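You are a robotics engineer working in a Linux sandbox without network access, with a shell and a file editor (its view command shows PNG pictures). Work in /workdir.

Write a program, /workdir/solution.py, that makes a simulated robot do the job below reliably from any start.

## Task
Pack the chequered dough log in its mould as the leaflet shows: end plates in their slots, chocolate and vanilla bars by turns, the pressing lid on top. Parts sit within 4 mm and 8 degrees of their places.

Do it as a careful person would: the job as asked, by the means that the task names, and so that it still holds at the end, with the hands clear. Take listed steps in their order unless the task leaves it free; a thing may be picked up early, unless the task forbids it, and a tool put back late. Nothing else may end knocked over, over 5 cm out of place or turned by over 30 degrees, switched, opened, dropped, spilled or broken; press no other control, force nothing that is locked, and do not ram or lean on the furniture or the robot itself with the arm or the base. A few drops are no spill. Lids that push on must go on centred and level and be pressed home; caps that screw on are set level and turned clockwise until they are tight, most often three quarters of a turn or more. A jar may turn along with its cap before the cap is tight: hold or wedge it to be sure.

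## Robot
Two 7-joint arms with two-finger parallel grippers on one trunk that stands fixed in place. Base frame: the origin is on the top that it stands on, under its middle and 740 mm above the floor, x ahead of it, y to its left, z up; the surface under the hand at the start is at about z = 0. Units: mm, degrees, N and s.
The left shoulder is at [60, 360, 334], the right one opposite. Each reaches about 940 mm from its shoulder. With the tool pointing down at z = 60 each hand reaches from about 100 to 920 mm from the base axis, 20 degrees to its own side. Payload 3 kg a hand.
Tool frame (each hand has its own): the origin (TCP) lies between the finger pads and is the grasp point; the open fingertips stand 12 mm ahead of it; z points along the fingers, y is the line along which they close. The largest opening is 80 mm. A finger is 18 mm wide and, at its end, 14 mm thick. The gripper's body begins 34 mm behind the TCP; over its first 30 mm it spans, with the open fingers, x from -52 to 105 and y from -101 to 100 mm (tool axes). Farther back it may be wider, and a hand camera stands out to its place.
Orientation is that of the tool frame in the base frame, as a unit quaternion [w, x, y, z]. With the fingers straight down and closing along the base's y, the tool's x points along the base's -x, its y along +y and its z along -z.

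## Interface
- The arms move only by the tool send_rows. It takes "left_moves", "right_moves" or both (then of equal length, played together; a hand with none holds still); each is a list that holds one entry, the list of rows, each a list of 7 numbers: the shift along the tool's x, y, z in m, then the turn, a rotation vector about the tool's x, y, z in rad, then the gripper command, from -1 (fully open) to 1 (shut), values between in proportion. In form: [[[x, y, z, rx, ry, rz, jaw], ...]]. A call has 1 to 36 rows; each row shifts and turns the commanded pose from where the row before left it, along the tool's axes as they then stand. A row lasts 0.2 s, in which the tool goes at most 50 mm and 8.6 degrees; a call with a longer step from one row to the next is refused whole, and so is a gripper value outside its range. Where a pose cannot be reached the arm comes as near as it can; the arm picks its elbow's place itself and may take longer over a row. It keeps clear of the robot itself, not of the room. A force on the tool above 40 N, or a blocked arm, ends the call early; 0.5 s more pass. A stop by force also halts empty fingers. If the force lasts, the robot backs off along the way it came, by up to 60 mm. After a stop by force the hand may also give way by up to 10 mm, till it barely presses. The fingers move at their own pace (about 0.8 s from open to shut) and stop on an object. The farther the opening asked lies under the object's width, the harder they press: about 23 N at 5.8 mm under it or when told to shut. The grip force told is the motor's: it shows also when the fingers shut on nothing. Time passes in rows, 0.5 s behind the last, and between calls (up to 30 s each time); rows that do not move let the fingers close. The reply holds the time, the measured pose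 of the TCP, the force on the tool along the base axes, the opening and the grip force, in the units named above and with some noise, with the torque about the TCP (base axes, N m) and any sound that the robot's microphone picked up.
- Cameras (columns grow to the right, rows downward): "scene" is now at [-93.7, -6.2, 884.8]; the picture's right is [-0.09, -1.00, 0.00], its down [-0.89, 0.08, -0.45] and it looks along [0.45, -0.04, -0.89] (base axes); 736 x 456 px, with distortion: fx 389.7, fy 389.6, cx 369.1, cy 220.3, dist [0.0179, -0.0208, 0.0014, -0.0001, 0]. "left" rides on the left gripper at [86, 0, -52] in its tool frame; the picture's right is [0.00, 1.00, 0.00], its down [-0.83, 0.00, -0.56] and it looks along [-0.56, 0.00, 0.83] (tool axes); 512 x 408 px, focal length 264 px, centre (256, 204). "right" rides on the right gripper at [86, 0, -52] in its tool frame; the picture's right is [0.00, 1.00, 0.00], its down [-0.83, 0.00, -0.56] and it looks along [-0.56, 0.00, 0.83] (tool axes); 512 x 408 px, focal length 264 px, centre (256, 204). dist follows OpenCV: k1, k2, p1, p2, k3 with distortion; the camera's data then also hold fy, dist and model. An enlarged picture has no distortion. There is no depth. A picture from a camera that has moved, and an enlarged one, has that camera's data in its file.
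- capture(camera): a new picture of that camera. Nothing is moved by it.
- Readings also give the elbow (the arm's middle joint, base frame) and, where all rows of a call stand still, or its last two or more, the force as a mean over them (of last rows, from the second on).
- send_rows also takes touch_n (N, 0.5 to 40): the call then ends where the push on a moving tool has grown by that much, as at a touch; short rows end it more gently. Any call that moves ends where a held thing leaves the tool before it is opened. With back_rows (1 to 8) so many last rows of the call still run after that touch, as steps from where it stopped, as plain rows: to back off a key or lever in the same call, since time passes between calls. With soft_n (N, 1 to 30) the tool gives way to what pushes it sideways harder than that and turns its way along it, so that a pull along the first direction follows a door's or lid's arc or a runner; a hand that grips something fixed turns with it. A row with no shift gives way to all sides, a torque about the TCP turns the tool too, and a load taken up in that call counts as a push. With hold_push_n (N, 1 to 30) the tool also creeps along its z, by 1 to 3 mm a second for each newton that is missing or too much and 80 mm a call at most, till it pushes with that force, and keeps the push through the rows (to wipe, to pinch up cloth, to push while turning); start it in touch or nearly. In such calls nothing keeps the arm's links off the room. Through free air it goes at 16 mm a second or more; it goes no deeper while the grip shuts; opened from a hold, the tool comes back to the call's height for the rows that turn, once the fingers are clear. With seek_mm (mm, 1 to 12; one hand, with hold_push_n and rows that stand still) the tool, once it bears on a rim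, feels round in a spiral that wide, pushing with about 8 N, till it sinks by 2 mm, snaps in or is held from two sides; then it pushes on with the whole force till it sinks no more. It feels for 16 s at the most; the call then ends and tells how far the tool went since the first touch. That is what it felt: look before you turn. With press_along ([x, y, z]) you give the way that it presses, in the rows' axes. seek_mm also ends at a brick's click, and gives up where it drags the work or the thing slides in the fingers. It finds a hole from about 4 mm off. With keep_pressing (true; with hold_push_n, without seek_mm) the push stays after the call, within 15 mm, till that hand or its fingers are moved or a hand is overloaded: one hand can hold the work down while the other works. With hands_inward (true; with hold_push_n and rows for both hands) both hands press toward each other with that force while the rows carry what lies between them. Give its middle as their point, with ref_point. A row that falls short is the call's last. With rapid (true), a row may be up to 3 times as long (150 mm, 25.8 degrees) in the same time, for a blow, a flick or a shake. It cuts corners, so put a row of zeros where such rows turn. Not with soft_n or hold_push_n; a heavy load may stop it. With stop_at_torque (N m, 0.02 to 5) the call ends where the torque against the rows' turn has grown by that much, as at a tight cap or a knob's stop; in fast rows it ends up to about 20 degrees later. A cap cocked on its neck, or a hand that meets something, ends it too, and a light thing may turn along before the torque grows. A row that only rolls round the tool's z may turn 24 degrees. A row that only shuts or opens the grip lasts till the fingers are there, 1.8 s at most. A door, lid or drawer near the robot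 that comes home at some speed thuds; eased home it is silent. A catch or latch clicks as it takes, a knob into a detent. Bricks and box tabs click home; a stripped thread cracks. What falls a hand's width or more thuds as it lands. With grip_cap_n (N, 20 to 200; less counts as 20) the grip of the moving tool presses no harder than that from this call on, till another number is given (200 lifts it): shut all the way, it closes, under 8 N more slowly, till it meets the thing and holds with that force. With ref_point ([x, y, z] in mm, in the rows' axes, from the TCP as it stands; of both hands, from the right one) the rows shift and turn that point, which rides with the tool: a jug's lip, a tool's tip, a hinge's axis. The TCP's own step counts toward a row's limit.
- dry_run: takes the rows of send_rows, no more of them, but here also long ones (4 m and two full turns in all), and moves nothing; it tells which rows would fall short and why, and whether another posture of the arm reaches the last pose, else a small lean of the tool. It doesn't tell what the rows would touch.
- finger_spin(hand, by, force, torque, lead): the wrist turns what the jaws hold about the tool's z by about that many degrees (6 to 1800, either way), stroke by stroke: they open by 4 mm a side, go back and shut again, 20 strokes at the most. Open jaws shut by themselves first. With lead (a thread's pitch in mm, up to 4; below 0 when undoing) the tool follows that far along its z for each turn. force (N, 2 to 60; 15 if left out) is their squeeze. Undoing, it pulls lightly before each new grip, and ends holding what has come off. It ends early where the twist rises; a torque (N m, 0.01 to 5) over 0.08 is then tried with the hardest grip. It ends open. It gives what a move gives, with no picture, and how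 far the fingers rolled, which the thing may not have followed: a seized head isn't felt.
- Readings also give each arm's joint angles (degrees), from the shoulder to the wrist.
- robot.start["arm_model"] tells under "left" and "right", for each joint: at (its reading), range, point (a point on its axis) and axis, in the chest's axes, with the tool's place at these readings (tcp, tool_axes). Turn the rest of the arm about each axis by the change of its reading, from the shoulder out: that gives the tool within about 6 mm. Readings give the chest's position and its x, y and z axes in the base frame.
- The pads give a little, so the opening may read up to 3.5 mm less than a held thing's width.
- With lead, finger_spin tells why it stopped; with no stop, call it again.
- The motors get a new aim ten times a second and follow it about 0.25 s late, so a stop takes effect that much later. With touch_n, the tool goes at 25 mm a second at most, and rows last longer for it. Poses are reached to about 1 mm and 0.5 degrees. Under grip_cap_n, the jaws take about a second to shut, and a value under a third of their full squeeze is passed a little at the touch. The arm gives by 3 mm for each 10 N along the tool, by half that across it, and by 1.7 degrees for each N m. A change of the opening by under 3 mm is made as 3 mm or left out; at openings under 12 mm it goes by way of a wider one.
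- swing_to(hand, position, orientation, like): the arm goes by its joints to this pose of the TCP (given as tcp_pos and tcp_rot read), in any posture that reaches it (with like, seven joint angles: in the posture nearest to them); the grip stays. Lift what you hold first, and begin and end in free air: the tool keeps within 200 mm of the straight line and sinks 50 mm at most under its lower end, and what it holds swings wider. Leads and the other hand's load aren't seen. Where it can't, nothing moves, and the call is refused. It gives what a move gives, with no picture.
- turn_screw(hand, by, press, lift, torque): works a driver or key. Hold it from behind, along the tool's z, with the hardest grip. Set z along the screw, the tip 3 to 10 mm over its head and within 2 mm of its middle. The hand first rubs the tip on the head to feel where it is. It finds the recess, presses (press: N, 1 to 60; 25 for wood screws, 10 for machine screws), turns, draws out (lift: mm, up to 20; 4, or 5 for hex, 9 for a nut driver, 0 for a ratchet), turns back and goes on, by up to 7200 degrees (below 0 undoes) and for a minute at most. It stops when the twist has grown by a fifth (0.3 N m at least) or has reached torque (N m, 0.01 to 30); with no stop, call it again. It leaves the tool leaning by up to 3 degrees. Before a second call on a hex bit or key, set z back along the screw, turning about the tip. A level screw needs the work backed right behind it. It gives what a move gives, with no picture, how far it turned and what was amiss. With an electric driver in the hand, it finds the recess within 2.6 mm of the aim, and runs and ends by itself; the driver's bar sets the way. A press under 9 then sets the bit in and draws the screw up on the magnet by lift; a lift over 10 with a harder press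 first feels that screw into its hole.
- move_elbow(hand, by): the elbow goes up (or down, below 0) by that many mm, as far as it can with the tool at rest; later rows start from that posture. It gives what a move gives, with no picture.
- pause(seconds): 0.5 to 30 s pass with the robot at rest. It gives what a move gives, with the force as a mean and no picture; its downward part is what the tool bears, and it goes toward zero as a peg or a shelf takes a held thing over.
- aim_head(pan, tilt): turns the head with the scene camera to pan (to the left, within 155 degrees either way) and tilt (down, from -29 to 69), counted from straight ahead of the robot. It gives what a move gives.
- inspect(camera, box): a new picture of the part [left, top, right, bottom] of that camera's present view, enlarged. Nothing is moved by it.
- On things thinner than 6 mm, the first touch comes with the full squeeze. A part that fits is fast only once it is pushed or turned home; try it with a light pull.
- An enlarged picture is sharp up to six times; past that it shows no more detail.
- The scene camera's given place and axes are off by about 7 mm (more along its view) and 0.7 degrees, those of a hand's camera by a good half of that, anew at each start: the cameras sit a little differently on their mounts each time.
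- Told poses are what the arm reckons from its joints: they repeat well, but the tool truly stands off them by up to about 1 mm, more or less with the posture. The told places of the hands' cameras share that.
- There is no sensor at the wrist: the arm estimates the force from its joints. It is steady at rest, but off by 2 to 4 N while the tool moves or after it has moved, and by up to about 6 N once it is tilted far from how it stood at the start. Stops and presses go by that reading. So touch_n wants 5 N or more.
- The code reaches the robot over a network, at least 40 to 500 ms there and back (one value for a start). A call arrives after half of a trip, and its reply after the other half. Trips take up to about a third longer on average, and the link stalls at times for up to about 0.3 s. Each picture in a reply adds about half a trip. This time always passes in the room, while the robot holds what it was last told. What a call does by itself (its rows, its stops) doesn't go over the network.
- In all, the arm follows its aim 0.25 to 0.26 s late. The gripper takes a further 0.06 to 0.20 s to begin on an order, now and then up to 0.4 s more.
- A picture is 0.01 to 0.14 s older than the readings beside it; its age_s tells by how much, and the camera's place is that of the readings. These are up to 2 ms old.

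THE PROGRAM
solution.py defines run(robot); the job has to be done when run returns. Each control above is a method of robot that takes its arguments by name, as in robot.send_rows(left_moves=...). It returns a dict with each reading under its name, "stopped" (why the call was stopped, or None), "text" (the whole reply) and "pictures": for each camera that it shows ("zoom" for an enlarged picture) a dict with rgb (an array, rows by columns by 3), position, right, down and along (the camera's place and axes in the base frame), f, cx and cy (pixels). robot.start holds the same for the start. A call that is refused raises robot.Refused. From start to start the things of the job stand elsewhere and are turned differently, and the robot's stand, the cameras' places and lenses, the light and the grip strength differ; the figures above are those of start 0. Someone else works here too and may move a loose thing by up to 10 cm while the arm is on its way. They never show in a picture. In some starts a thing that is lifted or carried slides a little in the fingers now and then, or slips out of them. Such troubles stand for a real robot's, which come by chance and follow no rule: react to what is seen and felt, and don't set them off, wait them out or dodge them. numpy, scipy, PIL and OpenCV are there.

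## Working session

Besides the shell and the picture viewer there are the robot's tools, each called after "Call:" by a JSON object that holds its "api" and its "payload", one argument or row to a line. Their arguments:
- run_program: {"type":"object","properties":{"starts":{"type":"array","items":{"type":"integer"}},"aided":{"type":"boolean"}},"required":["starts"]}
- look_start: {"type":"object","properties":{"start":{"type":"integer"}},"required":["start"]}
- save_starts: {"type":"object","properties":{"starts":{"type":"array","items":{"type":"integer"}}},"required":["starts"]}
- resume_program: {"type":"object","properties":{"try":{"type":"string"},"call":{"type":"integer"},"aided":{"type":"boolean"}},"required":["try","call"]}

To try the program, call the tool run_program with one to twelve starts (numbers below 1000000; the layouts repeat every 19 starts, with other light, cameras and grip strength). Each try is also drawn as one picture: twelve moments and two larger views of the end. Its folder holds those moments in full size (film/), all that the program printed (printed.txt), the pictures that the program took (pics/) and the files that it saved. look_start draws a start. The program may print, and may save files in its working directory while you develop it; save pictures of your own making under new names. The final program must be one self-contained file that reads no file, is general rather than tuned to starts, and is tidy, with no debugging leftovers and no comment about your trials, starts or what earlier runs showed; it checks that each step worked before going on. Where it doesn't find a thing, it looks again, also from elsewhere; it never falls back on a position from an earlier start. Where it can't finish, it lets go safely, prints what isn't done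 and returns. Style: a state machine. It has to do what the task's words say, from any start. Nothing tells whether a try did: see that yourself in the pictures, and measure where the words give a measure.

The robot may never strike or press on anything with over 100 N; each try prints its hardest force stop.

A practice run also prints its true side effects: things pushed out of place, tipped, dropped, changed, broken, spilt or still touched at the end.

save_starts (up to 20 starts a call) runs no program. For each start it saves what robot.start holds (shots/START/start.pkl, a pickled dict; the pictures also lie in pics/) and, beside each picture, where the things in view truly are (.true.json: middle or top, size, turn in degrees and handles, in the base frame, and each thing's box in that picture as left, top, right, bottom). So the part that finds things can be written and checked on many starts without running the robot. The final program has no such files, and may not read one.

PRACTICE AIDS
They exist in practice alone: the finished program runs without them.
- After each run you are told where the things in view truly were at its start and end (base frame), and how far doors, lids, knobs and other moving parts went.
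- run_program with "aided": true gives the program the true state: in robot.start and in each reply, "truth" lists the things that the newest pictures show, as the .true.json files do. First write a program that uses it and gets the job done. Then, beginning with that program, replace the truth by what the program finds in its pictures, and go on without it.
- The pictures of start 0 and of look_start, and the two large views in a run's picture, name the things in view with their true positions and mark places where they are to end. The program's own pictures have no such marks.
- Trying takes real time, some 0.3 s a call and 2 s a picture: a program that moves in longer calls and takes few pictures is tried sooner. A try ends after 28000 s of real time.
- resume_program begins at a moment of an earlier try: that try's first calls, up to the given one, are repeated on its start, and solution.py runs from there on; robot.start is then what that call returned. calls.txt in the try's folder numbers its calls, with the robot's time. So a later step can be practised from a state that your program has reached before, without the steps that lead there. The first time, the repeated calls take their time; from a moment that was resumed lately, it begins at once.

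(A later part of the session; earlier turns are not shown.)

```bash
cd /workdir; ls; cat build.sh; wc -l src/*.py; cat src/a_geometry.py src/b_shapes.py
```

```text
__pycache__
build.sh
dev
pics
runs
shots
solution.py
src
src_024
start0
cd /workdir; case "$1" in final) cat src/*.py;; "") cat src/*.py dev/debug.py;; *) cat src/*.py dev/debug.py dev/$1.py;; esac > solution.py; python -m py_compile solution.py && wc -l solution.py
  254 src/a_geometry.py
  164 src/b_shapes.py
  394 src/c_vision.py
  140 src/d_bench.py
  141 src/e_arm.py
  328 src/f_plan.py
  339 src/g_job.py
 1760 total
"""Packs the chequered dough log: two end plates, nine bars by turns, then the pressing lid.

Lengths are in mm, angles in degrees. Poses are 4 x 4 matrices in the base frame.
"""
import collections
import contextlib
import functools
import itertools

import cv2
import numpy as np
from scipy.optimize import linprog
from scipy.spatial import ConvexHull
from scipy.spatial.transform import Rotation

X, Y, Z = np.eye(3)
SIGNS = (-1, 1)


# ---------------------------------------------------------------- geometry

def unit(v):
    v = np.asarray(v, float)
    return v / np.maximum(np.linalg.norm(v, axis=-1, keepdims=True), 1e-12)


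def dot(a, b):
    return np.sum(a * b, axis=-1)


def apply(R, v):
    return np.einsum('...ij,...j->...i', R, v)


def turn(axis, degrees):
    """Rotation matrix (or a stack of them) about a unit axis."""
    K, a = np.cross(np.eye(3), axis), np.radians(degrees)[..., None, None]
    return np.eye(3) + np.sin(a) * K + (1 - np.cos(a)) * (K @ K)


def turn_vector(R):
    return Rotation.from_matrix(R).as_rotvec(degrees=True)


def turn_by(vector):
    return Rotation.from_rotvec(vector, degrees=True).as_matrix()


def angle_about(axis, a, b):
    """The turn about an axis that takes direction a to direction b."""
    return np.degrees(np.arctan2(dot(axis, np.cross(a, b)), dot(a, b) - dot(axis, a) * dot(axis, b)))


def frame(p=(0, 0, 0), R=np.eye(3)):
    T = np.eye(4)
    T[:3, :3], T[:3, 3] = R, p
    return T


def flat(x, y, z, yaw=0.0):
    return frame((x, y, z), turn(Z, yaw))


def inverse(T):
    return frame(-T[:3, :3].T @ T[:3, 3], T[:3, :3].T)


def carry(T, points):
    return np.asarray(points, float) @ T[:3, :3].T + T[:3, 3]


def raised(T, by):
    return frame((0, 0, by)) @ T


def at_height(T, z):
    return raised(T, z - T[2, 3])


def yaw_of(T):
    return angle_about(Z, X, T[:3, 0])


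def levelled(T):
    return flat(*T[:3, 3], yaw_of(T))


def tilt_of(T):
    return np.degrees(np.arccos(min(1.0, abs(T[2, 2]))))


def apart(A, B):
    """Distance and angle between two poses."""
    return np.linalg.norm(A[:3, 3] - B[:3, 3]), np.linalg.norm(turn_vector(A[:3, :3].T @ B[:3, :3]))


def between(A, B, share):
    return frame(A[:3, 3] + share * (B - A)[:3, 3], A[:3, :3] @ turn_by(share * turn_vector(A[:3, :3].T @ B[:3, :3])))


def glide(way, step=25.0, twist=7.5):
    """Poses in even, straight steps through the corners of a way, without its first."""
    poses = []
    for A, B in zip(way, way[1:]):
        n = int(np.ceil(max(*np.divide(apart(A, B), (step, twist)), 1)))
        poses += [between(A, B, share) for share in np.arange(1, n + 1) / n]
    return poses


DOWNWARD = frame(R=np.diag([-1.0, 1, -1]))
TWINS = np.array([frame(R=np.diag(signs)) for signs in ((1, 1, 1), (-1, -1, 1), (1, -1, -1), (-1, 1, -1))])     # a box looks the same so


def nearest_twin(pose, to):
    """Of a pose and the same turned end for end or upside down, the one that is turned most like another."""
    return min(pose @ TWINS, key=lambda twin: apart(twin, to)[1])


class Boxes:
    """A set of boxes, each with a pose and half sizes: the bulk of things, to keep clear of."""

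    def __init__(self, poses=(), halves=()):
        self.poses, self.halves = np.reshape(poses, (-1, 4, 4)), np.reshape(halves, (-1, 3))

    @classmethod
    def spanning(cls, *spans):
        """Boxes from their (low, high) along x, y and z."""
        spans = np.array(spans, float)
        return cls([frame(s.mean(1)) for s in spans], np.ptp(spans, axis=2) / 2)

    def __add__(self, other):
        return Boxes(np.concatenate([self.poses, other.poses]), np.concatenate([self.halves, other.halves]))

    def at(self, *poses):
        """A copy of these boxes at each of the poses."""
        return Boxes(np.array(poses)[:, None] @ self.poses, np.tile(self.halves, (len(poses), 1)))

    @property
    def corners(self):
        local = self.halves[:, None] * list(itertools.product(SIGNS, repeat=3))
        return (apply(self.poses[:, None, :3, :3], local) + self.poses[:, None, :3, 3]).reshape(-1, 3)

    def grown(self, by):
        return Boxes(self.poses, self.halves + by)

    def tall(self):
        """The table, and the boxes that are high enough for an arm's links to meet."""
        keep = self.corners[:, 2].reshape(-1, 8).max(1) > 40
        return Boxes(self.poses[keep], self.halves[keep]) + TABLE

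    def local(self, points):
        return np.einsum('bji,...bj->...bi', self.poses[:, :3, :3], points[..., None, :] - self.poses[:, :3, 3])

    def distance(self, points):
        """From each point to the nearest box."""
        return np.linalg.norm(np.maximum(np.abs(self.local(points)) - self.halves, 0), axis=-1).min(-1, initial=1e3)

    def top(self, points):
        """At each point, how high the boxes reach that begin under it; 0 where there are none."""
        ends = np.stack([sign * self.halves - self.local(points) for sign in SIGNS]) / (self.poses[:, 2, :3] + 1e-9)
        low, high = ends.min(0).max(-1), ends.max(0).min(-1)
        return np.where(low < np.minimum(high, 0), high + points[..., 2:], 0).max(-1, initial=0)

    def gap(self, other, far=60.0):
        """The least gap to other boxes by their separating planes, below 0 where they overlap."""
        offset = other.poses[None, :, :3, 3] - self.poses[:, None, :3, 3]
        reach = np.linalg.norm(self.halves, axis=1)[:, None] + np.linalg.norm(other.halves, axis=1)
        i, j = np.nonzero(np.linalg.norm(offset, axis=2) - reach < far)
        A, B = self.poses[i, :3, :3], other.poses[j, :3, :3]
        a, b = A.swapaxes(1, 2), B.swapaxes(1, 2)
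        crossed = np.cross(a[:, :, None], b[:, None]).reshape(-1, 9, 3)
        crossed = np.where(np.linalg.norm(crossed, axis=2, keepdims=True) > 1e-3, unit(crossed), a[:, :1])
        n = np.concatenate([a, b, crossed], 1)
        gaps = np.abs(apply(n, offset[i, j])) - apply(np.abs(n @ A), self.halves[i]) - apply(np.abs(n @ B), other.halves[j])
        return gaps.max(1, initial=-1e3).min(initial=far)


TABLE = Boxes.spanning(((-2000, 2000), (-2000, 2000), (-100, 0)))


def two_turns(w1, w2, a, b, sign):
    """Angles about the square axes w2, then w1, that take vector a to vector b."""
    s, t = dot(w1, b), dot(w2, a)
    with np.errstate(invalid='ignore'):
        u = sign * np.sqrt(dot(a, a) - s * s - t * t)
    c = s[..., None] * w1 + t[..., None] * w2 + u[..., None] * np.cross(w1, w2)
    return angle_about(w1, c, b), angle_about(w2, a, c)


class Kinematics:
    """Forward and inverse kinematics of one arm, from the robot's own description."""

    def __init__(self, model, chest):
        self.at = np.array(model['at'], float)
        self.low, self.high = np.array(model['range'], float).T
        self.point = np.array(model['point'], float) + chest
        self.axis = unit(model['axis'])
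        self.tcp = np.array(model['tcp'], float) + chest
        self.tool = Rotation.from_matrix(np.array(model['tool_axes'], float).T).as_matrix()

    def forward(self, q):
        """Joint points, joint axes, TCP and tool axes for a stack of postures."""
        q = np.atleast_2d(q)
        R, t = np.tile(np.eye(3), (len(q), 1, 1)), np.zeros((len(q), 3))
        points, axes = [], []
        for j in range(7):
            points.append(R @ self.point[j] + t)
            axes.append(R @ self.axis[j])
            R = R @ turn(self.axis[j], q[:, j] - self.at[j])
            t = points[-1] - R @ self.point[j]
        return np.stack(points, 1), np.stack(axes, 1), R @ self.tcp + t, R @ self.tool

    def poses(self, q):
        return [frame(p, R) for p, R in zip(*self.forward(q)[2:])]

    def postures(self, T, step=5.0):
        """All postures within the joint ranges that reach a pose, for each step of the last joint."""
        w, (S, E, W, F) = self.axis, self.point[[1, 3, 5, 6]]
        R = T[:3, :3] @ self.tool.T
        d7 = np.arange(self.low[6], self.high[6], step) - self.at[6]
        G = R @ turn(w[6], -d7)
        wrist = T[:3, 3] + R @ (F - self.tcp) + G @ (W - F)
        a, b = np.linalg.norm(S - E), np.linalg.norm(W - E)
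        cosine = (a * a + b * b - dot(wrist - S, wrist - S)) / (2 * a * b)
        ok = np.abs(cosine) < 1
        d7, G, wrist = d7[ok], G[ok], wrist[ok]
        bend = angle_about(w[3], S - E, W - E)
        d4 = np.sign(bend) * np.degrees(np.arccos(cosine[ok])) - bend
        R4 = turn(w[3], d4)
        shoulder = E - W + apply(R4.swapaxes(1, 2), S - E)
        found = []
        for flip in SIGNS:
            d5, d6 = two_turns(w[4], w[5], apply(G.swapaxes(1, 2), S - wrist), shoulder, flip)
            rest = G @ (R4 @ turn(w[4], np.nan_to_num(d5)) @ turn(w[5], np.nan_to_num(d6))).swapaxes(1, 2)
            for side in SIGNS:
                d1, d2 = two_turns(w[0], w[1], w[2], rest @ w[2], side)
                first = turn(w[0], np.nan_to_num(d1)) @ turn(w[1], np.nan_to_num(d2))
                d3 = angle_about(w[2], w[1], first.swapaxes(1, 2) @ rest @ w[1])
                found.append(np.stack([d1, d2, d3, d4, d5, d6, d7], 1) + self.at)
        middle = (self.low + self.high) / 2
        q = (np.concatenate(found) - middle + 180) % 360 - 180 + middle
        return q[self.slack(q) > 0]

    def slack(self, q):
        """Degrees to the nearest joint limit."""
        return np.minimum(q - self.low, self.high - q).min(-1)

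    def step(self, chain, T):
        """The least joint motion that takes the tool of each chain (as forward gives them) to a near pose."""
        points, axes, tcp, tool = chain
        spin = np.cross(tool.swapaxes(1, 2), T[:3, :3].T).sum(1) / 2
        miss = np.hstack([(T[:3, 3] - tcp) / 300, spin])
        J = np.concatenate([np.cross(axes, tcp[:, None] - points) / 300, axes], 2)
        return np.degrees(J @ np.linalg.solve(J.swapaxes(1, 2) @ J + 1e-4 * np.eye(6), miss[..., None]))[..., 0]


# ---------------------------------------------------------------- the things of the job

def block(*spans, bevel=0.0):
    """Corners of a box from its (low, high) along x, y and z, with all edges bevelled."""
    spans = np.array(spans, float)
    half = np.ptp(spans, axis=1) / 2 - bevel * (1 - np.eye(3))
    return np.concatenate([spans.mean(1) + half * s for s in itertools.product(SIGNS, repeat=3)])


def faces_of(corners):
    """The planes (outward normal, offset) that bound a convex solid."""
    return np.unique(ConvexHull(corners).equations.round(7) + 0.0, axis=0)


class Edges:
    """Evenly spread points on the edges of convex solids, each with the two faces that meet there."""

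    def __init__(self, solids, spacing):
        rows = []
        for corners in solids:
            faces = faces_of(corners)
            on = np.abs(corners @ faces[:, :3].T + faces[:, 3]) < 1e-3
            for i, j in itertools.combinations(range(len(faces)), 2):
                ends, along = corners[on[:, i] & on[:, j]], unit(np.cross(faces[i, :3], faces[j, :3]))
                length = np.ptp(ends @ along) if len(ends) else 0
                n = max(int(length / spacing + 0.6), 9 * (length > 4 * spacing))
                rows += [(ends[np.argmin(ends @ along)] + along * length * (k + 0.5) / n, along, faces[i, :3], faces[j, :3])
                         for k in range(n)]
        self.point, self.along, self.first, self.second = np.array(rows).swapaxes(0, 1)

    def facing(self, eye):
        """How far an eye (or each of a stack) stands before the first and the second face."""
        return [eye @ n.T - dot(n, self.point) for n in (self.first, self.second)]


class Shape:
    """A kind of thing.

    solids: its convex pieces; bulk: boxes round them; outline: a plain solid, or several, to search by;
    tint: the mix of log red, green and blue in which it stands out; creases: whether inner edges show well.
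    """

    def __init__(self, name, solids, bulk, outline=None, tint=None, creases=False, spacing=3.0):
        self.name, self.bulk, self.tint, self.creases = name, Boxes.spanning(*bulk), tint, creases
        self.height = -self.bulk.corners[:, 2].min()     # of its origin over what it stands on
        self.faces = [faces_of(s) for s in solids]
        self.edges = Edges(solids, spacing)
        self.outline = Edges(outline or [block(*bulk[0])], 7 * spacing)


class Thing:
    """A shape at a pose, whether it has fallen and may lie anyhow, and from how far it was seen."""

    def __init__(self, shape, pose, tumbled=False):
        self.shape, self.pose, self.tumbled, self.seen_from = shape, pose, tumbled, np.inf

    @property
    def bulk(self):
        return self.shape.bulk.at(self.pose)

    def hides(self, points, eye, skin):
        """Which of the points this thing, grown by skin, hides from an eye."""
        local, origin = carry(inverse(self.pose), points), carry(inverse(self.pose), eye)
        hidden = np.zeros(len(points), bool)
        for faces in self.shape.faces:
            start = local @ faces[:, :3].T + faces[:, 3] - skin
            rate = (origin - local) @ faces[:, :3].T
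            meet = -start / np.where(np.abs(rate) < 1e-9, 1e-9, rate)
            hidden |= np.where(rate < 0, meet, 0).max(1).clip(0) < np.where(rate < 0, 1, meet).min(1).clip(None, 1)
        return hidden


BAR_LENGTH, BAR_SIDE = 120.0, 18.0
FLOOR, RIM = 20.0, 86.0                      # the mould's floor and the tops of its posts
WALL, SLOT, GAP = 28.0, 64.5, 24.0           # from its middle to the walls, the slots and the posts' inner ends
LANE = 18.7                                  # from its middle to that of a side bar
PLATE_HEIGHT, LID_HEIGHT = 82.0, 36.0
PLATE_TOP, BOARD_TOP = FLOOR + PLATE_HEIGHT, 10.0


def bar_shape(name, tint, width=BAR_SIDE):
    span = [(-size / 2, size / 2) for size in (BAR_LENGTH, width, BAR_SIDE)]
    return Shape(name, [block(*span, bevel=1.5)], [span], tint=tint)


def plate_shape():
    h = PLATE_HEIGHT / 2
    span = (-32.5, 32.5), (-2.5, 2.5), (-h, h)
    solid = np.concatenate([block(*span[:2], (2.5 - h, h - 2.5)), block((-31.3, 31.3), (-1.3, 1.3), span[2])])
    return Shape('end plate', [solid], [span], tint=(-0.5, 0, 0.5))


def lid_shape():
    h = LID_HEIGHT / 2
    slab, handle = ((-60, 60), (-27, 27), (-h, 10 - h)), ((-30, 30), (-9, 9), (10.2 - h, h))
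    rounded = block(*handle[:2], (6 - h, h), bevel=3.0).clip((-99, -99, 10.2 - h))
    return Shape('pressing lid', [block(*slab, bevel=2.0), rounded], [slab, handle],
                 outline=[block(*slab[:2], (9 - h, 10 - h)), block(*handle)])


def mould_shape():
    base = (-90, 90), (-55, 55), (0, FLOOR)
    solids, bulk = [block(*base)], [base]
    for a, b in itertools.product(SIGNS, repeat=2):
        for ends, face in (((GAP, SLOT - 3), WALL), ((SLOT - 3, SLOT + 3), WALL + 5), ((SLOT + 3, 80), WALL)):
            section = (face, FLOOR + 0.2), (face, RIM - 3), (face + 2, RIM), (44, RIM), (44, FLOOR + 0.2)
            solids.append(np.array([(a * x, b * y, z) for x in ends for y, z in section], float))
        bulk.append((sorted((a * GAP, a * 80)), sorted((b * WALL, b * 44)), (FLOOR, RIM)))
    return Shape('mould', solids, bulk, outline=[block(*span) for span in bulk], creases=True, spacing=4.0)


def board_shape():
    span = (-110, 110), (-130, 130), (0, BOARD_TOP)
    return Shape('board', [block(*span, bevel=2.0)], [span], tint=(-1.5, 0, 1.5), spacing=5.0)


def stand_shape():
    cheeks = [((-40, 40), sides, (0, 14)) for sides in ((-10, -3), (3, 10))]
    return Shape('stand', [block(*span) for span in cheeks], cheeks)


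def upper_arm_shape():
    """A parked arm from its shoulder to its elbow."""
    shoulder, elbow = ((-60, 60), (-120, 120), (-60, 60)), ((-290, -160), (-120, 120), (160, 290))
    return Shape('upper arm', [np.concatenate([block(*span, bevel=35) for span in (shoulder, elbow)])], [shoulder], spacing=50.0)


def leaflet_shape():
    """A leaning sheet, with the middle of its lower edge as origin and its back to y."""
    lean, span = frame(R=turn(X, -27.3)), ((-210, 210), (0, 3), (0, 297))
    sheet = carry(lean, block(*span))
    shape = Shape('leaflet', [sheet], [((-210, 210), (130, 193), (0, 240))], outline=[sheet], creases=True, spacing=6.0)
    shape.bulk += Boxes.spanning(span).at(lean)
    return shape


@functools.cache
def hand_shape(opening):
    """The gripper in its tool frame; of its solids only the fingers show in its camera."""
    fingers = [((-10.5, 10.5), sorted((s * opening / 2, s * (opening / 2 + thickness))), along)
               for s in SIGNS for thickness, along in ((14, (-5, 12)), (26, (-34, -5)))]
    body = [((-20, 20), (-103, 103), (-50, -34)), ((-25, 25), (-104, 104), (-105, -50)), ((-32, 32), (-70, 70), (-105, -50)),
            ((-52, -30), (-16, 16), (-80, -44)), ((-45, 45), (-45, 45), (-200, -105))]
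    camera = [((30, 85), (-24, 24), (-95, -59)), ((85, 105), (-24, 24), (-95, -47))]
    return Shape('hand', [block(*span) for span in fingers], fingers + body + camera)


def stands_of(part):
    """An end plate that is upright on the bench has a stand; other parts have none."""
    return [Thing(STAND, raised(levelled(part.pose), -PLATE.height))] if part.shape is PLATE and not part.tumbled else []


def bulk_of(things):
    return sum((thing.bulk for thing in things), Boxes())


CHOCOLATE, VANILLA = bar_shape('chocolate bar', (1.2, -1.5, 0)), bar_shape('vanilla bar', (-0.6, 1.8, -0.7))
PLATE, LID, MOULD, LEAFLET = plate_shape(), lid_shape(), mould_shape(), leaflet_shape()
BOARD, STAND, UPPER_ARM = board_shape(), stand_shape(), upper_arm_shape()
FIXTURES = MOULD, LEAFLET, BOARD
HUES = {CHOCOLATE: (0.15, -0.07), VANILLA: (-0.05, 0.1)}     # as they differ from the hue of the mould's posts
SQUEEZED = {bar: bar_shape(bar.name, bar.tint, 17.25) for bar in (CHOCOLATE, VANILLA)}     # dough gives between the fingers
```

```bash
cd /workdir; cat src/c_vision.py
```

```text
# ---------------------------------------------------------------- seeing

class Camera:
    """One of the robot's cameras, with the correction that takes its told pose to its true one."""

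    def __init__(self, robot, name):
        self.robot, self.name, self.fix, self.corrected = robot, name, np.eye(4), False
        picture = robot.start['pictures'][name]
        self.size = np.array(picture['rgb'].shape[1::-1])
        self.f, self.centre = picture['f'], np.array([picture['cx'], picture['cy']])

    @staticmethod
    def pose_in(picture):
        axes = np.stack([picture['right'], picture['down'], picture['along']], 1)
        return frame(picture['position'], Rotation.from_matrix(axes).as_matrix())

    def look(self, pose, points, tiles=1):
        """An enlarged view of the points from where the camera stands, pieced from tiles x tiles pictures."""
        local = carry(inverse(pose), points)
        pixels = self.centre + self.f * local[:, :2] / np.maximum(local[:, 2:], 1)
        low, high = np.clip([pixels.min(0), pixels.max(0)], 0, self.size)
        span = self.size * np.clip(((high - low) / self.size).max(), 0.2, 1)
        low = np.clip((low + high - span) / 2, 0, self.size - span)
        tile = span / tiles * (1.04 if tiles > 1 else 1)
        corners = [low + (span - tile) * k / max(tiles - 1, 1) for k in np.ndindex(tiles, tiles)]
        return View(self, [self.robot.inspect(camera=self.name, box=[*map(float, c), *map(float, c + tile)])['pictures']['zoom']
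                           for c in corners])


class View:
    """Enlarged pictures from one standpoint, joined into one."""

    def __init__(self, camera, pictures):
        self.camera, self.told, self.f = camera, Camera.pose_in(pictures[0]), pictures[0]['f']
        scales = [self.f / p['f'] for p in pictures]
        firsts = np.array([[-p['cx'] * s, -p['cy'] * s] for p, s in zip(pictures, scales)])
        lasts = firsts + [np.array(p['rgb'].shape[1::-1]) * s for p, s in zip(pictures, scales)]
        self.centre, self.size = -firsts.min(0), (lasts.max(0) - firsts.min(0)).round().astype(int)
        rgb = np.zeros((*self.size[::-1], 3), np.float32)
        for p, s, first in zip(pictures, scales, firsts):
            place = np.hstack([np.eye(2) * s, (first + self.centre + (s - 1) / 2)[:, None]])
            tile = cv2.warpAffine(np.float32(p['rgb']) + 1, place, tuple(self.size.tolist()), borderValue=(-1e6,) * 3)
            shared = (tile[..., 0] > 0) & (rgb[..., 0] > 0)
            gain = np.median(rgb[shared] / tile[shared], axis=0) if shared.any() else 1
            rgb = np.where(tile > 0, tile * gain, rgb)
        self.rgb = cv2.GaussianBlur(rgb, (0, 0), 0.7) + 8

    @property
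    def pose(self):
        return self.told @ self.camera.fix

    def pixels(self, local):
        """Where points given in the camera's frame lie in the picture, and whether they are in it."""
        at = self.centre - 0.5 + self.f * local[..., :2] / np.maximum(local[..., 2:], 1)
        return at, ((at > 2) & (at < self.size - 3)).all(-1) & (local[..., 2] > 1)

    def shows(self, points):
        return self.pixels(carry(inverse(self.pose), points))[1]

    def glow(self, shape, points, others, blur):
        """How strongly a shape's colour shows about each point, with some other things left out of the picture."""
        image, local = np.log(self.rgb) @ np.float32(shape.tint), carry(inverse(self.pose), points)
        image = np.maximum(image - np.median(image), 0) ** 2
        for other in others:
            at = self.pixels(carry(inverse(self.pose) @ other.pose, other.shape.edges.point))[0]
            outline = cv2.convexHull(at.clip(-1e4, 1e4).astype(np.int32))
            cv2.polylines(cv2.fillConvexPoly(image, outline, 0), [outline], True, 0, 12)
        at, seen = self.pixels(local)
        at = (at * seen[:, None]).astype(int)
        return np.sqrt(cv2.GaussianBlur(image, (0, 0), blur * self.f / np.median(local[:, 2].clip(100)))[at[:, 1], at[:, 0]]) * seen

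    def likeness(self, shape, poses, margin):
        """For each pose, how well the picture stands out inside the shape's outline: 1 at best."""
        poses = (inverse(self.pose) @ poses).astype(np.float32)
        image = cv2.GaussianBlur(np.log(self.rgb), (0, 0), margin / 2.5 * self.f / np.median(poses[:, 2, 3].clip(100)))
        image = image if shape.tint is None else (image @ np.float32(shape.tint))[..., None]
        ground = np.percentile(image[::8, ::8][self.rgb[::8, ::8, 1] > 9], 0 if shape in FIXTURES else 35)
        e, scores = shape.outline, []
        for part in np.array_split(poses, len(poses) // 2000 + 1):
            R, t = part[:, :3, :3].swapaxes(1, 2), part[:, :3, 3]
            a, b = e.facing(-apply(R, t))
            rim = a * b < 0
            out = unit(e.first * np.abs(b)[..., None] + e.second * np.abs(a)[..., None])
            at, seen = self.pixels(np.stack([e.point - margin * out, e.point + margin * out]) @ R + t[:, None])
            at, seen = np.rint(at * seen[..., None]).astype(int), seen.all(0) & rim
            inner, outer = image[at[..., 1], at[..., 0]]
            step = np.linalg.norm(inner - outer, axis=-1) / 2 if shape.tint is None else (inner - np.maximum(outer, ground))[..., 0]
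            scores.append(np.sum(np.tanh(step / 0.25) * seen, 1) / np.maximum(seen.sum(1), 0.8 * rim.sum(1) + 1e-6))
        return np.concatenate(scores)

    def match(self, thing, others, reach):
        """Seeks the thing's visible edges within reach of where its pose puts them.

        Gives the edge points, the direction across each, how far off the edge shows, its contrast and a pixel's size there.
        """
        e, T, eye = thing.shape.edges, thing.pose, self.pose[:3, 3]
        a, b = e.facing(carry(inverse(T), eye))
        rim = a * b < 0
        use = rim | ((a > 0) & (b > 0) & (dot(e.first, e.second) < 0.85) & thing.shape.creases)
        points, along, outward = carry(T, e.point[use]), e.along[use] @ T[:3, :3].T, (e.first + e.second)[use] @ T[:3, :3].T
        across = np.cross(along, unit(points - eye))
        ok = self.shows(points) & (np.linalg.norm(across, axis=1) > 0.25)
        across = unit(across * np.sign(dot(across, outward) + 1e-9)[:, None])
        ok[ok] = ~thing.hides(points[ok] + 0.1 * unit(outward[ok]), eye, 0.0)
        ok[ok] = ~self.inside(thing, points[ok])
        for other in others:
            behind = 30.0 * (other.shape is thing.shape)     # against its own kind, an edge does not show
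            ok[ok] = ~other.hides(points[ok] + behind * unit(points[ok] - eye), eye, behind / 20 - 0.3)
        points, along, across = points[ok], along[ok], across[ok]
        grain = carry(inverse(self.pose), points)[:, 2] / self.f
        if not len(points):
            return points, across, grain, grain, grain
        reach = reach + 1.5 * grain[:, None]
        offsets = reach * np.linspace(-1, 1, 25)
        width = np.maximum(reach / 12, 0.8 * grain[:, None])
        spots = (points[:, None, None, None] + across[:, None, None, None] * (offsets[..., None] + width[..., None] * SIGNS)[..., None, None]
                 + along[:, None, None, None] * np.linspace(-1.2, 1.2, 4)[:, None])
        at = self.pixels(carry(inverse(self.pose), spots))[0].astype(np.float32)
        colour = cv2.remap(self.rgb, at.reshape(len(points), -1, 2), None, cv2.INTER_LINEAR, borderMode=cv2.BORDER_REPLICATE)
        colour = colour.reshape(*at.shape[:-1], 3).mean(3)
        step = (colour[:, :, 0] - colour[:, :, 1]) / colour.mean((1, 2))[:, None]
        strength = np.linalg.norm(step, axis=2)
        if thing.shape.tint is not None:
            strength = np.maximum(0.12 * strength + step @ (thing.shape.tint - np.mean(thing.shape.tint)), 0)
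        peak = (strength[:, 1:-1] >= strength[:, :-2]) & (strength[:, 1:-1] > strength[:, 2:])
        k = np.argmax(peak * strength[:, 1:-1] * np.exp(-1.5 * np.linspace(-1, 1, 25)[1:-1] ** 2), 1) + 1
        i = np.arange(len(points))
        before, best, after = strength[i, k - 1], strength[i, k], strength[i, k + 1]
        found = offsets[i, k] + reach[:, 0] / 24 * np.clip((before - after) / np.minimum(before - 2 * best + after, -1e-9), -1, 1)
        return points, across, found, best * peak.any(1), grain

    @staticmethod
    def inside(thing, points):
        """Which points lie where two of the thing's own solids join."""
        local = carry(inverse(thing.pose), points)
        return sum(((local @ f[:, :3].T + f[:, 3]).max(1) < 0.05).astype(int) for f in thing.shape.faces) > 1


FAINT = 0.03     # the least contrast that counts as an edge


def fit(thing, views, others, spread, reaches=(6, 4, 2.5, 1.5, 1, 0.7), camera_spread=None):
    """Moves a thing till its edges lie on those in the views; gives the share of its visible edges that then do.

    spread tells how far it may be from its first pose, along and about its own axes;
    with camera_spread the camera's correction is found as well. Blur may make an outline a little fat or thin all round.
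    """
    first, camera = thing.pose, views[0].camera
    swell = 1e-4 if thing.shape.creases else 0.3
    stiffness = np.array([*spread, *(camera_spread or [1e-4] * 6), swell]) ** -2.0
    for reach in reaches:
        rows, found, grain = [], [], []
        for view in views:
            points, across, offset, contrast, size = view.match(thing, others, reach)
            keep = contrast > FAINT
            terms = []
            for T, sign in ((thing.pose, 1), (view.pose, -1)):
                n = across[keep] @ T[:3, :3]
                terms += [sign * n, sign * np.radians(np.cross(carry(inverse(T), points[keep]), n))]
            rows.append(np.hstack(terms + [size[keep, None]]))
            found.append(offset[keep])
            grain.append(size[keep])
        J, found, grain = np.vstack(rows), np.concatenate(found), np.concatenate(grain)
        moved = inverse(first) @ thing.pose, np.eye(4) if camera_spread is None else camera.fix
        so_far = np.concatenate([(*T[:3, 3], *turn_vector(T[:3, :3])) for T in moved] + [(0,)])
        change = np.zeros(13)
        for round_ in range(8):
            tolerance = np.maximum(0.12 + 0.4 * grain, reach / (2 + round_))
            weight = 1 / (1 + ((found - J @ change) / tolerance) ** 2) / (2 * tolerance) ** 2
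            change = np.linalg.solve(J.T @ (J * weight[:, None]) + np.diag(stiffness), J.T @ (weight * found) - stiffness * so_far)
        thing.pose = thing.pose @ frame(change[:3], turn_by(change[3:6]))
        if camera_spread is not None:
            camera.fix = camera.fix @ frame(change[6:9], turn_by(change[9:12]))
    return support(thing, views, others)


def support(thing, views, others):
    """The share of the thing's visible edges that the views bear out."""
    good = count = 0
    for view in views:
        _, _, offset, contrast, grain = view.match(thing, others, 1.0)
        pixels = (offset / grain)[contrast > FAINT]
        swell = np.clip(np.median(pixels), -1.5, 0.5) if len(pixels) and not thing.shape.creases else 0
        good += np.sum((contrast > FAINT) & (np.abs(offset - swell * grain) < 0.3 + 0.6 * grain))
        count += len(offset)
    return good / max(count, 25)


SURE = 0.6                  # the support from which a thing counts as seen
FREE = 3, 3, 3, 4, 4, 4     # the spread of a pose about which nothing is taken for granted


def best_fit(thing, views, others, starts, schedules=((1.0, 1.0, 0.7), (3.5, 2.5, 1.5, 1.0, 0.7))):
    """Fits a thing from one first pose and spread after another, to the nearest edges and to the strongest; keeps the best."""
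    share, best = -1.0, thing.pose
    for start, spread in starts:
        for reaches in schedules:
            thing.pose = start
            again = fit(thing, views, others, spread, reaches)
            if again > share + 0.02:
                share, best = again, thing.pose
        if share > 0.95:
            break
    thing.pose, thing.seen_from = best, apart(views[0].pose, best)[0]
    return share


def come_to_rest(shape, pose, ground):
    """How a part that is set down level at a pose would lie on the ground there."""
    x, y = shape.bulk.halves[0, :2] - 1.5
    foot = np.array([(u, v, 0) for u in np.linspace(-x, x, 40) for v in np.linspace(-y, y, 4)])
    level = at_height(levelled(pose), max(pose[2, 3] - shape.height - 3, 3))
    plane = linprog(Z, -(foot + Z), -ground.top(carry(level, foot)), bounds=(None, None)).x
    along, up = unit((1, 0, plane[0])), unit((-plane[0], -plane[1], 1))
    return at_height(level, plane[2] + shape.height / up[2]) @ frame(R=np.stack([along, np.cross(up, along), up], 1))


def resting_poses(shape, pose, eye, ground):
    """The ways that a part may lie on the ground and show to an eye about where the pose does."""
    def on_ray(z):
        return frame((pose[:3, 3] - eye) * (z - pose[2, 3]) / (pose[2, 3] - eye[2])) @ pose

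    def rests():
        levels = ground.top(ground.poses[:, :3, 3])[np.linalg.norm((ground.poses - pose)[:, :2, 3], axis=1) < 200]
        heights = sorted({shape.height + 5 * round(level / 5) for level in (0, *levels) if level < 110}, key=lambda z: abs(z - pose[2, 3]))
        for shift, z in itertools.product((0 * X, 6 * X, -6 * X, 5 * Y, -5 * Y, 14 * X, -14 * X), heights):
            rest = come_to_rest(shape, on_ray(z) @ frame(shift), ground)
            if abs(rest[2, 3] - z) < 12 and tilt_of(rest) < 40:
                yield frame(on_ray(rest[2, 3])[:3, 3], rest[:3, :3])
        if np.linalg.norm(pose[:3, 3] - eye) < 350:     # from near, the size tells the height even if the ground is misjudged
            poses = [levelled(on_ray(shape.height + level)) for level in (0, BOARD_TOP)]
            yield from (rest for rest in poses if shape.bulk.at(rest).gap(ground) > -7)

    found = []
    for rest in rests():
        if all(max(apart(rest, other)) > 3 for other in found):
            found.append(rest)
            yield rest


def settle(thing, views, others):
    """Fits a thing that is known to a centimetre or two; gives its support."""
    shape, first, view = thing.shape, thing.pose, views[0]

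    def lined_up(pose, xs, ys, yaws):
        poses = pose @ np.array([flat(x, y, 0, yaw) for x in xs for y in ys for yaw in yaws])
        return poses[view.likeness(shape, poses, 2 * (ys[1] - ys[0])).argmax()]

    def fixture_starts():
        level, spread = at_height(levelled(first), 0), (10, 10, 0.3 if view.camera.corrected else 15, 0.01, 0.01, 4)
        return (level, spread), (lined_up(level, range(-24, 25, 3), range(-24, 25, 3), (-3, 0, 3)), spread)

    def resting_starts():
        for rest in [first] if shape is PLATE else resting_poses(shape, first, view.pose[:3, 3], bulk_of(others)):
            pose = lined_up(rest, range(-8, 9, 2), np.arange(-9, 10, 1.5), range(-8, 9, 2))
            shifts = (-4, 4) if apart(view.pose, pose)[0] < 200 else ()
            for start in pose, rest, *[pose @ frame((x, 0, 0)) for x in shifts]:
                yield start, (5, 5, 0.2, 0.3, 0.2, 4) if tilt_of(rest) < 2 else (5, 5, 0.7, 2, 1.5, 4)

    if shape in FIXTURES:
        return best_fit(thing, views, others, fixture_starts(), [(10, 7, 5, 3, 2, 1.2, 0.8)])
    if thing.tumbled:     # one view cannot tell how it is turned
        return best_fit(thing, views, others, [(first, (1, 1, 1, 0.3, 0.3, 0.3))])
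    return best_fit(thing, views, others + stands_of(thing), resting_starts())


def settle_held(part, view, hand):
    """Fits a part that is held, and may have slid or swung between the fingers; gives its support."""
    held, grip, corners = Thing(SQUEEZED.get(part.shape, part.shape), part.pose), inverse(part.pose) @ hand.pose, part.shape.bulk.corners
    by_edges = abs(grip[0, 1]) > 0.7
    spread = (0.5, 2, 2, 3, 0.7, 0.7) if by_edges else (3, 0.5, 1, 0.7, 1.5, 0.7)

    def starts():
        yield part.pose, spread
        pivot = flat(*grip[:3, 3].clip(corners.min(0), corners.max(0)), 90 * by_edges)
        poses = part.pose @ pivot @ np.array([frame(R=turn(Y, pitch)) @ frame((x, 0, z)) for pitch in range(-60, 61, 3)
                                              for x in range(-30, 31, 2) for z in range(-20, 5, 2)]) @ inverse(pivot)
        yield poses[view.likeness(held.shape, poses, 2).argmax()], spread

    share = best_fit(held, [view], [hand], starts())
    part.pose = held.pose
    return share


def hue(views, points, others):
    """The log ratios of red to green and green to blue at those of the points that nothing hides; 0 if all are hidden."""
    colours = []
    for view in views:
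        at, seen = view.pixels(carry(inverse(view.pose), points))
        for other in others:
            seen &= ~other.hides(points, view.pose[:3, 3], 0.0)
        colours += [view.rgb[row, column] for column, row in at[seen].round().astype(int)]
    return np.median(-np.diff(np.log(colours)), 0) if colours else np.zeros(2)


def correct_camera(mould, views, spread):
    """Finds the correction of the views' camera on the mould; gives the mould's support."""
    seen, view = Thing(MOULD, mould.pose), views[0]
    settle(seen, [view], [])
    mould.pose = at_height(seen.pose, 0) if spread[0] > 1 else mould.pose
    view.camera.fix = inverse(view.told) @ frame((mould.pose - seen.pose)[:3, 3]) @ view.pose
    share = fit(mould, views, [], spread, (14, 10, 7, 5, 3.5, 2.5, 1.5, 1, 0.7, 0.7), camera_spread=(5, 5, 5, 0.5, 0.5, 0.5))
    view.camera.corrected = share > SURE
    return share


def grid(area, step, heights):
    """Points all over an area (low and high x and y) at some heights."""
    return np.array(list(itertools.product(np.arange(*area[:, 0], step), np.arange(*area[:, 1], step), heights)), float)


def placed(rotations, positions):
    """The poses of each rotation at each position."""
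    poses = np.tile([frame(R=R) for R in rotations], (len(positions), 1, 1, 1))
    poses[..., :3, 3] = positions[:, None]
    return poses.reshape(-1, 4, 4)


def seek(shape, view, area, others, most=1, level=None):
    """Up to so many things of a shape that the view shows in an area, beside the others.

    They are sought on the table and the boards, or else at a given level.
    """
    step, yaws = {MOULD: (10, range(0, 180, 10)), LEAFLET: (14, range(-120, -59, 4)), BOARD: (12, range(55, 126, 5)),
                  PLATE: (10, range(0, 180, 12)), LID: (9, range(0, 180, 10))}.get(shape, (7, range(0, 180, 8)))
    spots = grid(area, step, [0])
    if shape not in FIXTURES:
        spots[:, 2] = shape.height + (level or bulk_of([other for other in others if other.shape is BOARD]).top(spots + 5 * Z))
    spots = spots[view.shows(spots)]
    if most < 1 or not len(spots):
        return []
    poses = placed(turn(Z, np.array(yaws)), spots)
    scores, sure, likely = view.likeness(shape, poses, 0.7 * step), [], {}
    poses, scores = poses[scores > 0.4], scores[scores > 0.4]
    for _ in range(most + 14):
        if len(sure) == most or not len(poses):
            break
        thing = Thing(shape, poses[scores.argmax()])
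        far, height = thing.bulk.distance(poses[:, :3, 3]) > step, thing.pose[2, 3]
        poses, scores = poses[far], scores[far]
        known = others + sure + list(likely)
        belief = sighting(thing, view, known) if stands_free(thing, view, known, 12) else 0
        belief -= max(thing.pose[2, 3] - height - 10, 0) / 25     # one thing seldom lies on another
        if belief > 0.25:
            sure.append(thing)
        elif belief > 0:
            likely[thing] = belief
    return (sure + sorted(likely, key=likely.get, reverse=True))[:most]


def seek_tumbled(shape, views, area, others):
    """A part that has fallen and lies anyhow in an area, from views from several sides; or None."""
    def likeness(poses, margin):
        return sum(view.likeness(shape, poses, margin) for view in views)

    def starts(poses, scores, chance=np.random.default_rng(0)):
        for _ in range(5):
            pose = poses[scores.argmax()]
            scores[(np.abs(dot(poses[:, :3, 0], pose[:3, 0])) > 0.9) & (np.abs(dot(poses[:, :3, 1], pose[:3, 1])) > 0.9)] = -9
            for margin in (7, 5, 3.5, 2.5):
                offsets = chance.normal(size=(1000, 6)) * margin * (0.7, 0.7, 0.7, 1.2, 1.2, 1.2)
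                near = pose @ np.array([frame(p, R) for p, R in zip(offsets[:, :3], turn_by(offsets[:, 3:]))])
                best = offsets[np.argsort(likeness(near, margin))[-8:]].mean(0)
                pose = pose @ frame(best[:3], turn_by(best[3:]))
            yield pose, FREE

    points, attitudes = grid(area, 7, range(3, 125, 7)), Rotation.random(6000, random_state=0).as_matrix()
    attitudes = attitudes[(attitudes[:, 1, 0] > 0) & (attitudes[:, 2, 2] > (shape is not PLATE) * np.abs(attitudes[:, 2, 1]))]
    glow = sum(view.glow(shape, points, [other for other in others if other.shape in (shape, LEAFLET)], 10) for view in views)
    poses = placed(attitudes, points[np.argsort(glow)[-50:]])
    part = Thing(shape, None, tumbled=True)
    if best_fit(part, views, others, starts(poses, likeness(poses, 7))) < 0.7:
        return None
    part.pose = raised(part.pose, -np.clip(part.bulk.gap(bulk_of(others) + TABLE), -1.5, 1.5))
    return part


def stands_free(thing, view, others, play):
    """Whether a thing would be in plain view, and not inside another."""
    shown, whole = (len(view.match(thing, cover, 1.0)[0]) for cover in (others, []))
    return shown > 0.5 * whole and thing.bulk.gap(bulk_of(others)) > -play


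def sighting(thing, view, others):
    """Fits a thing to a view, and tells by how much its edges and its colour show better than they have to."""
    share = settle(thing, [view], others)
    colour = view.likeness(thing.shape, thing.pose[None], 4)[0]
    least, both = (0.35, 0.85) if thing.shape is BOARD else (0.4, 1.1) if thing.shape in FIXTURES else (0.5, 1.35)
    belief = share + colour - both if min(share, colour) > least else -1
    if thing.shape in (CHOCOLATE, VANILLA):     # close beside its like, a bar's colour doesn't stand out
        belief = max(belief, 3 * (share - 0.92))
    return belief if stands_free(thing, view, others, 4 + 20 * (thing.shape in FIXTURES)) else -1
```

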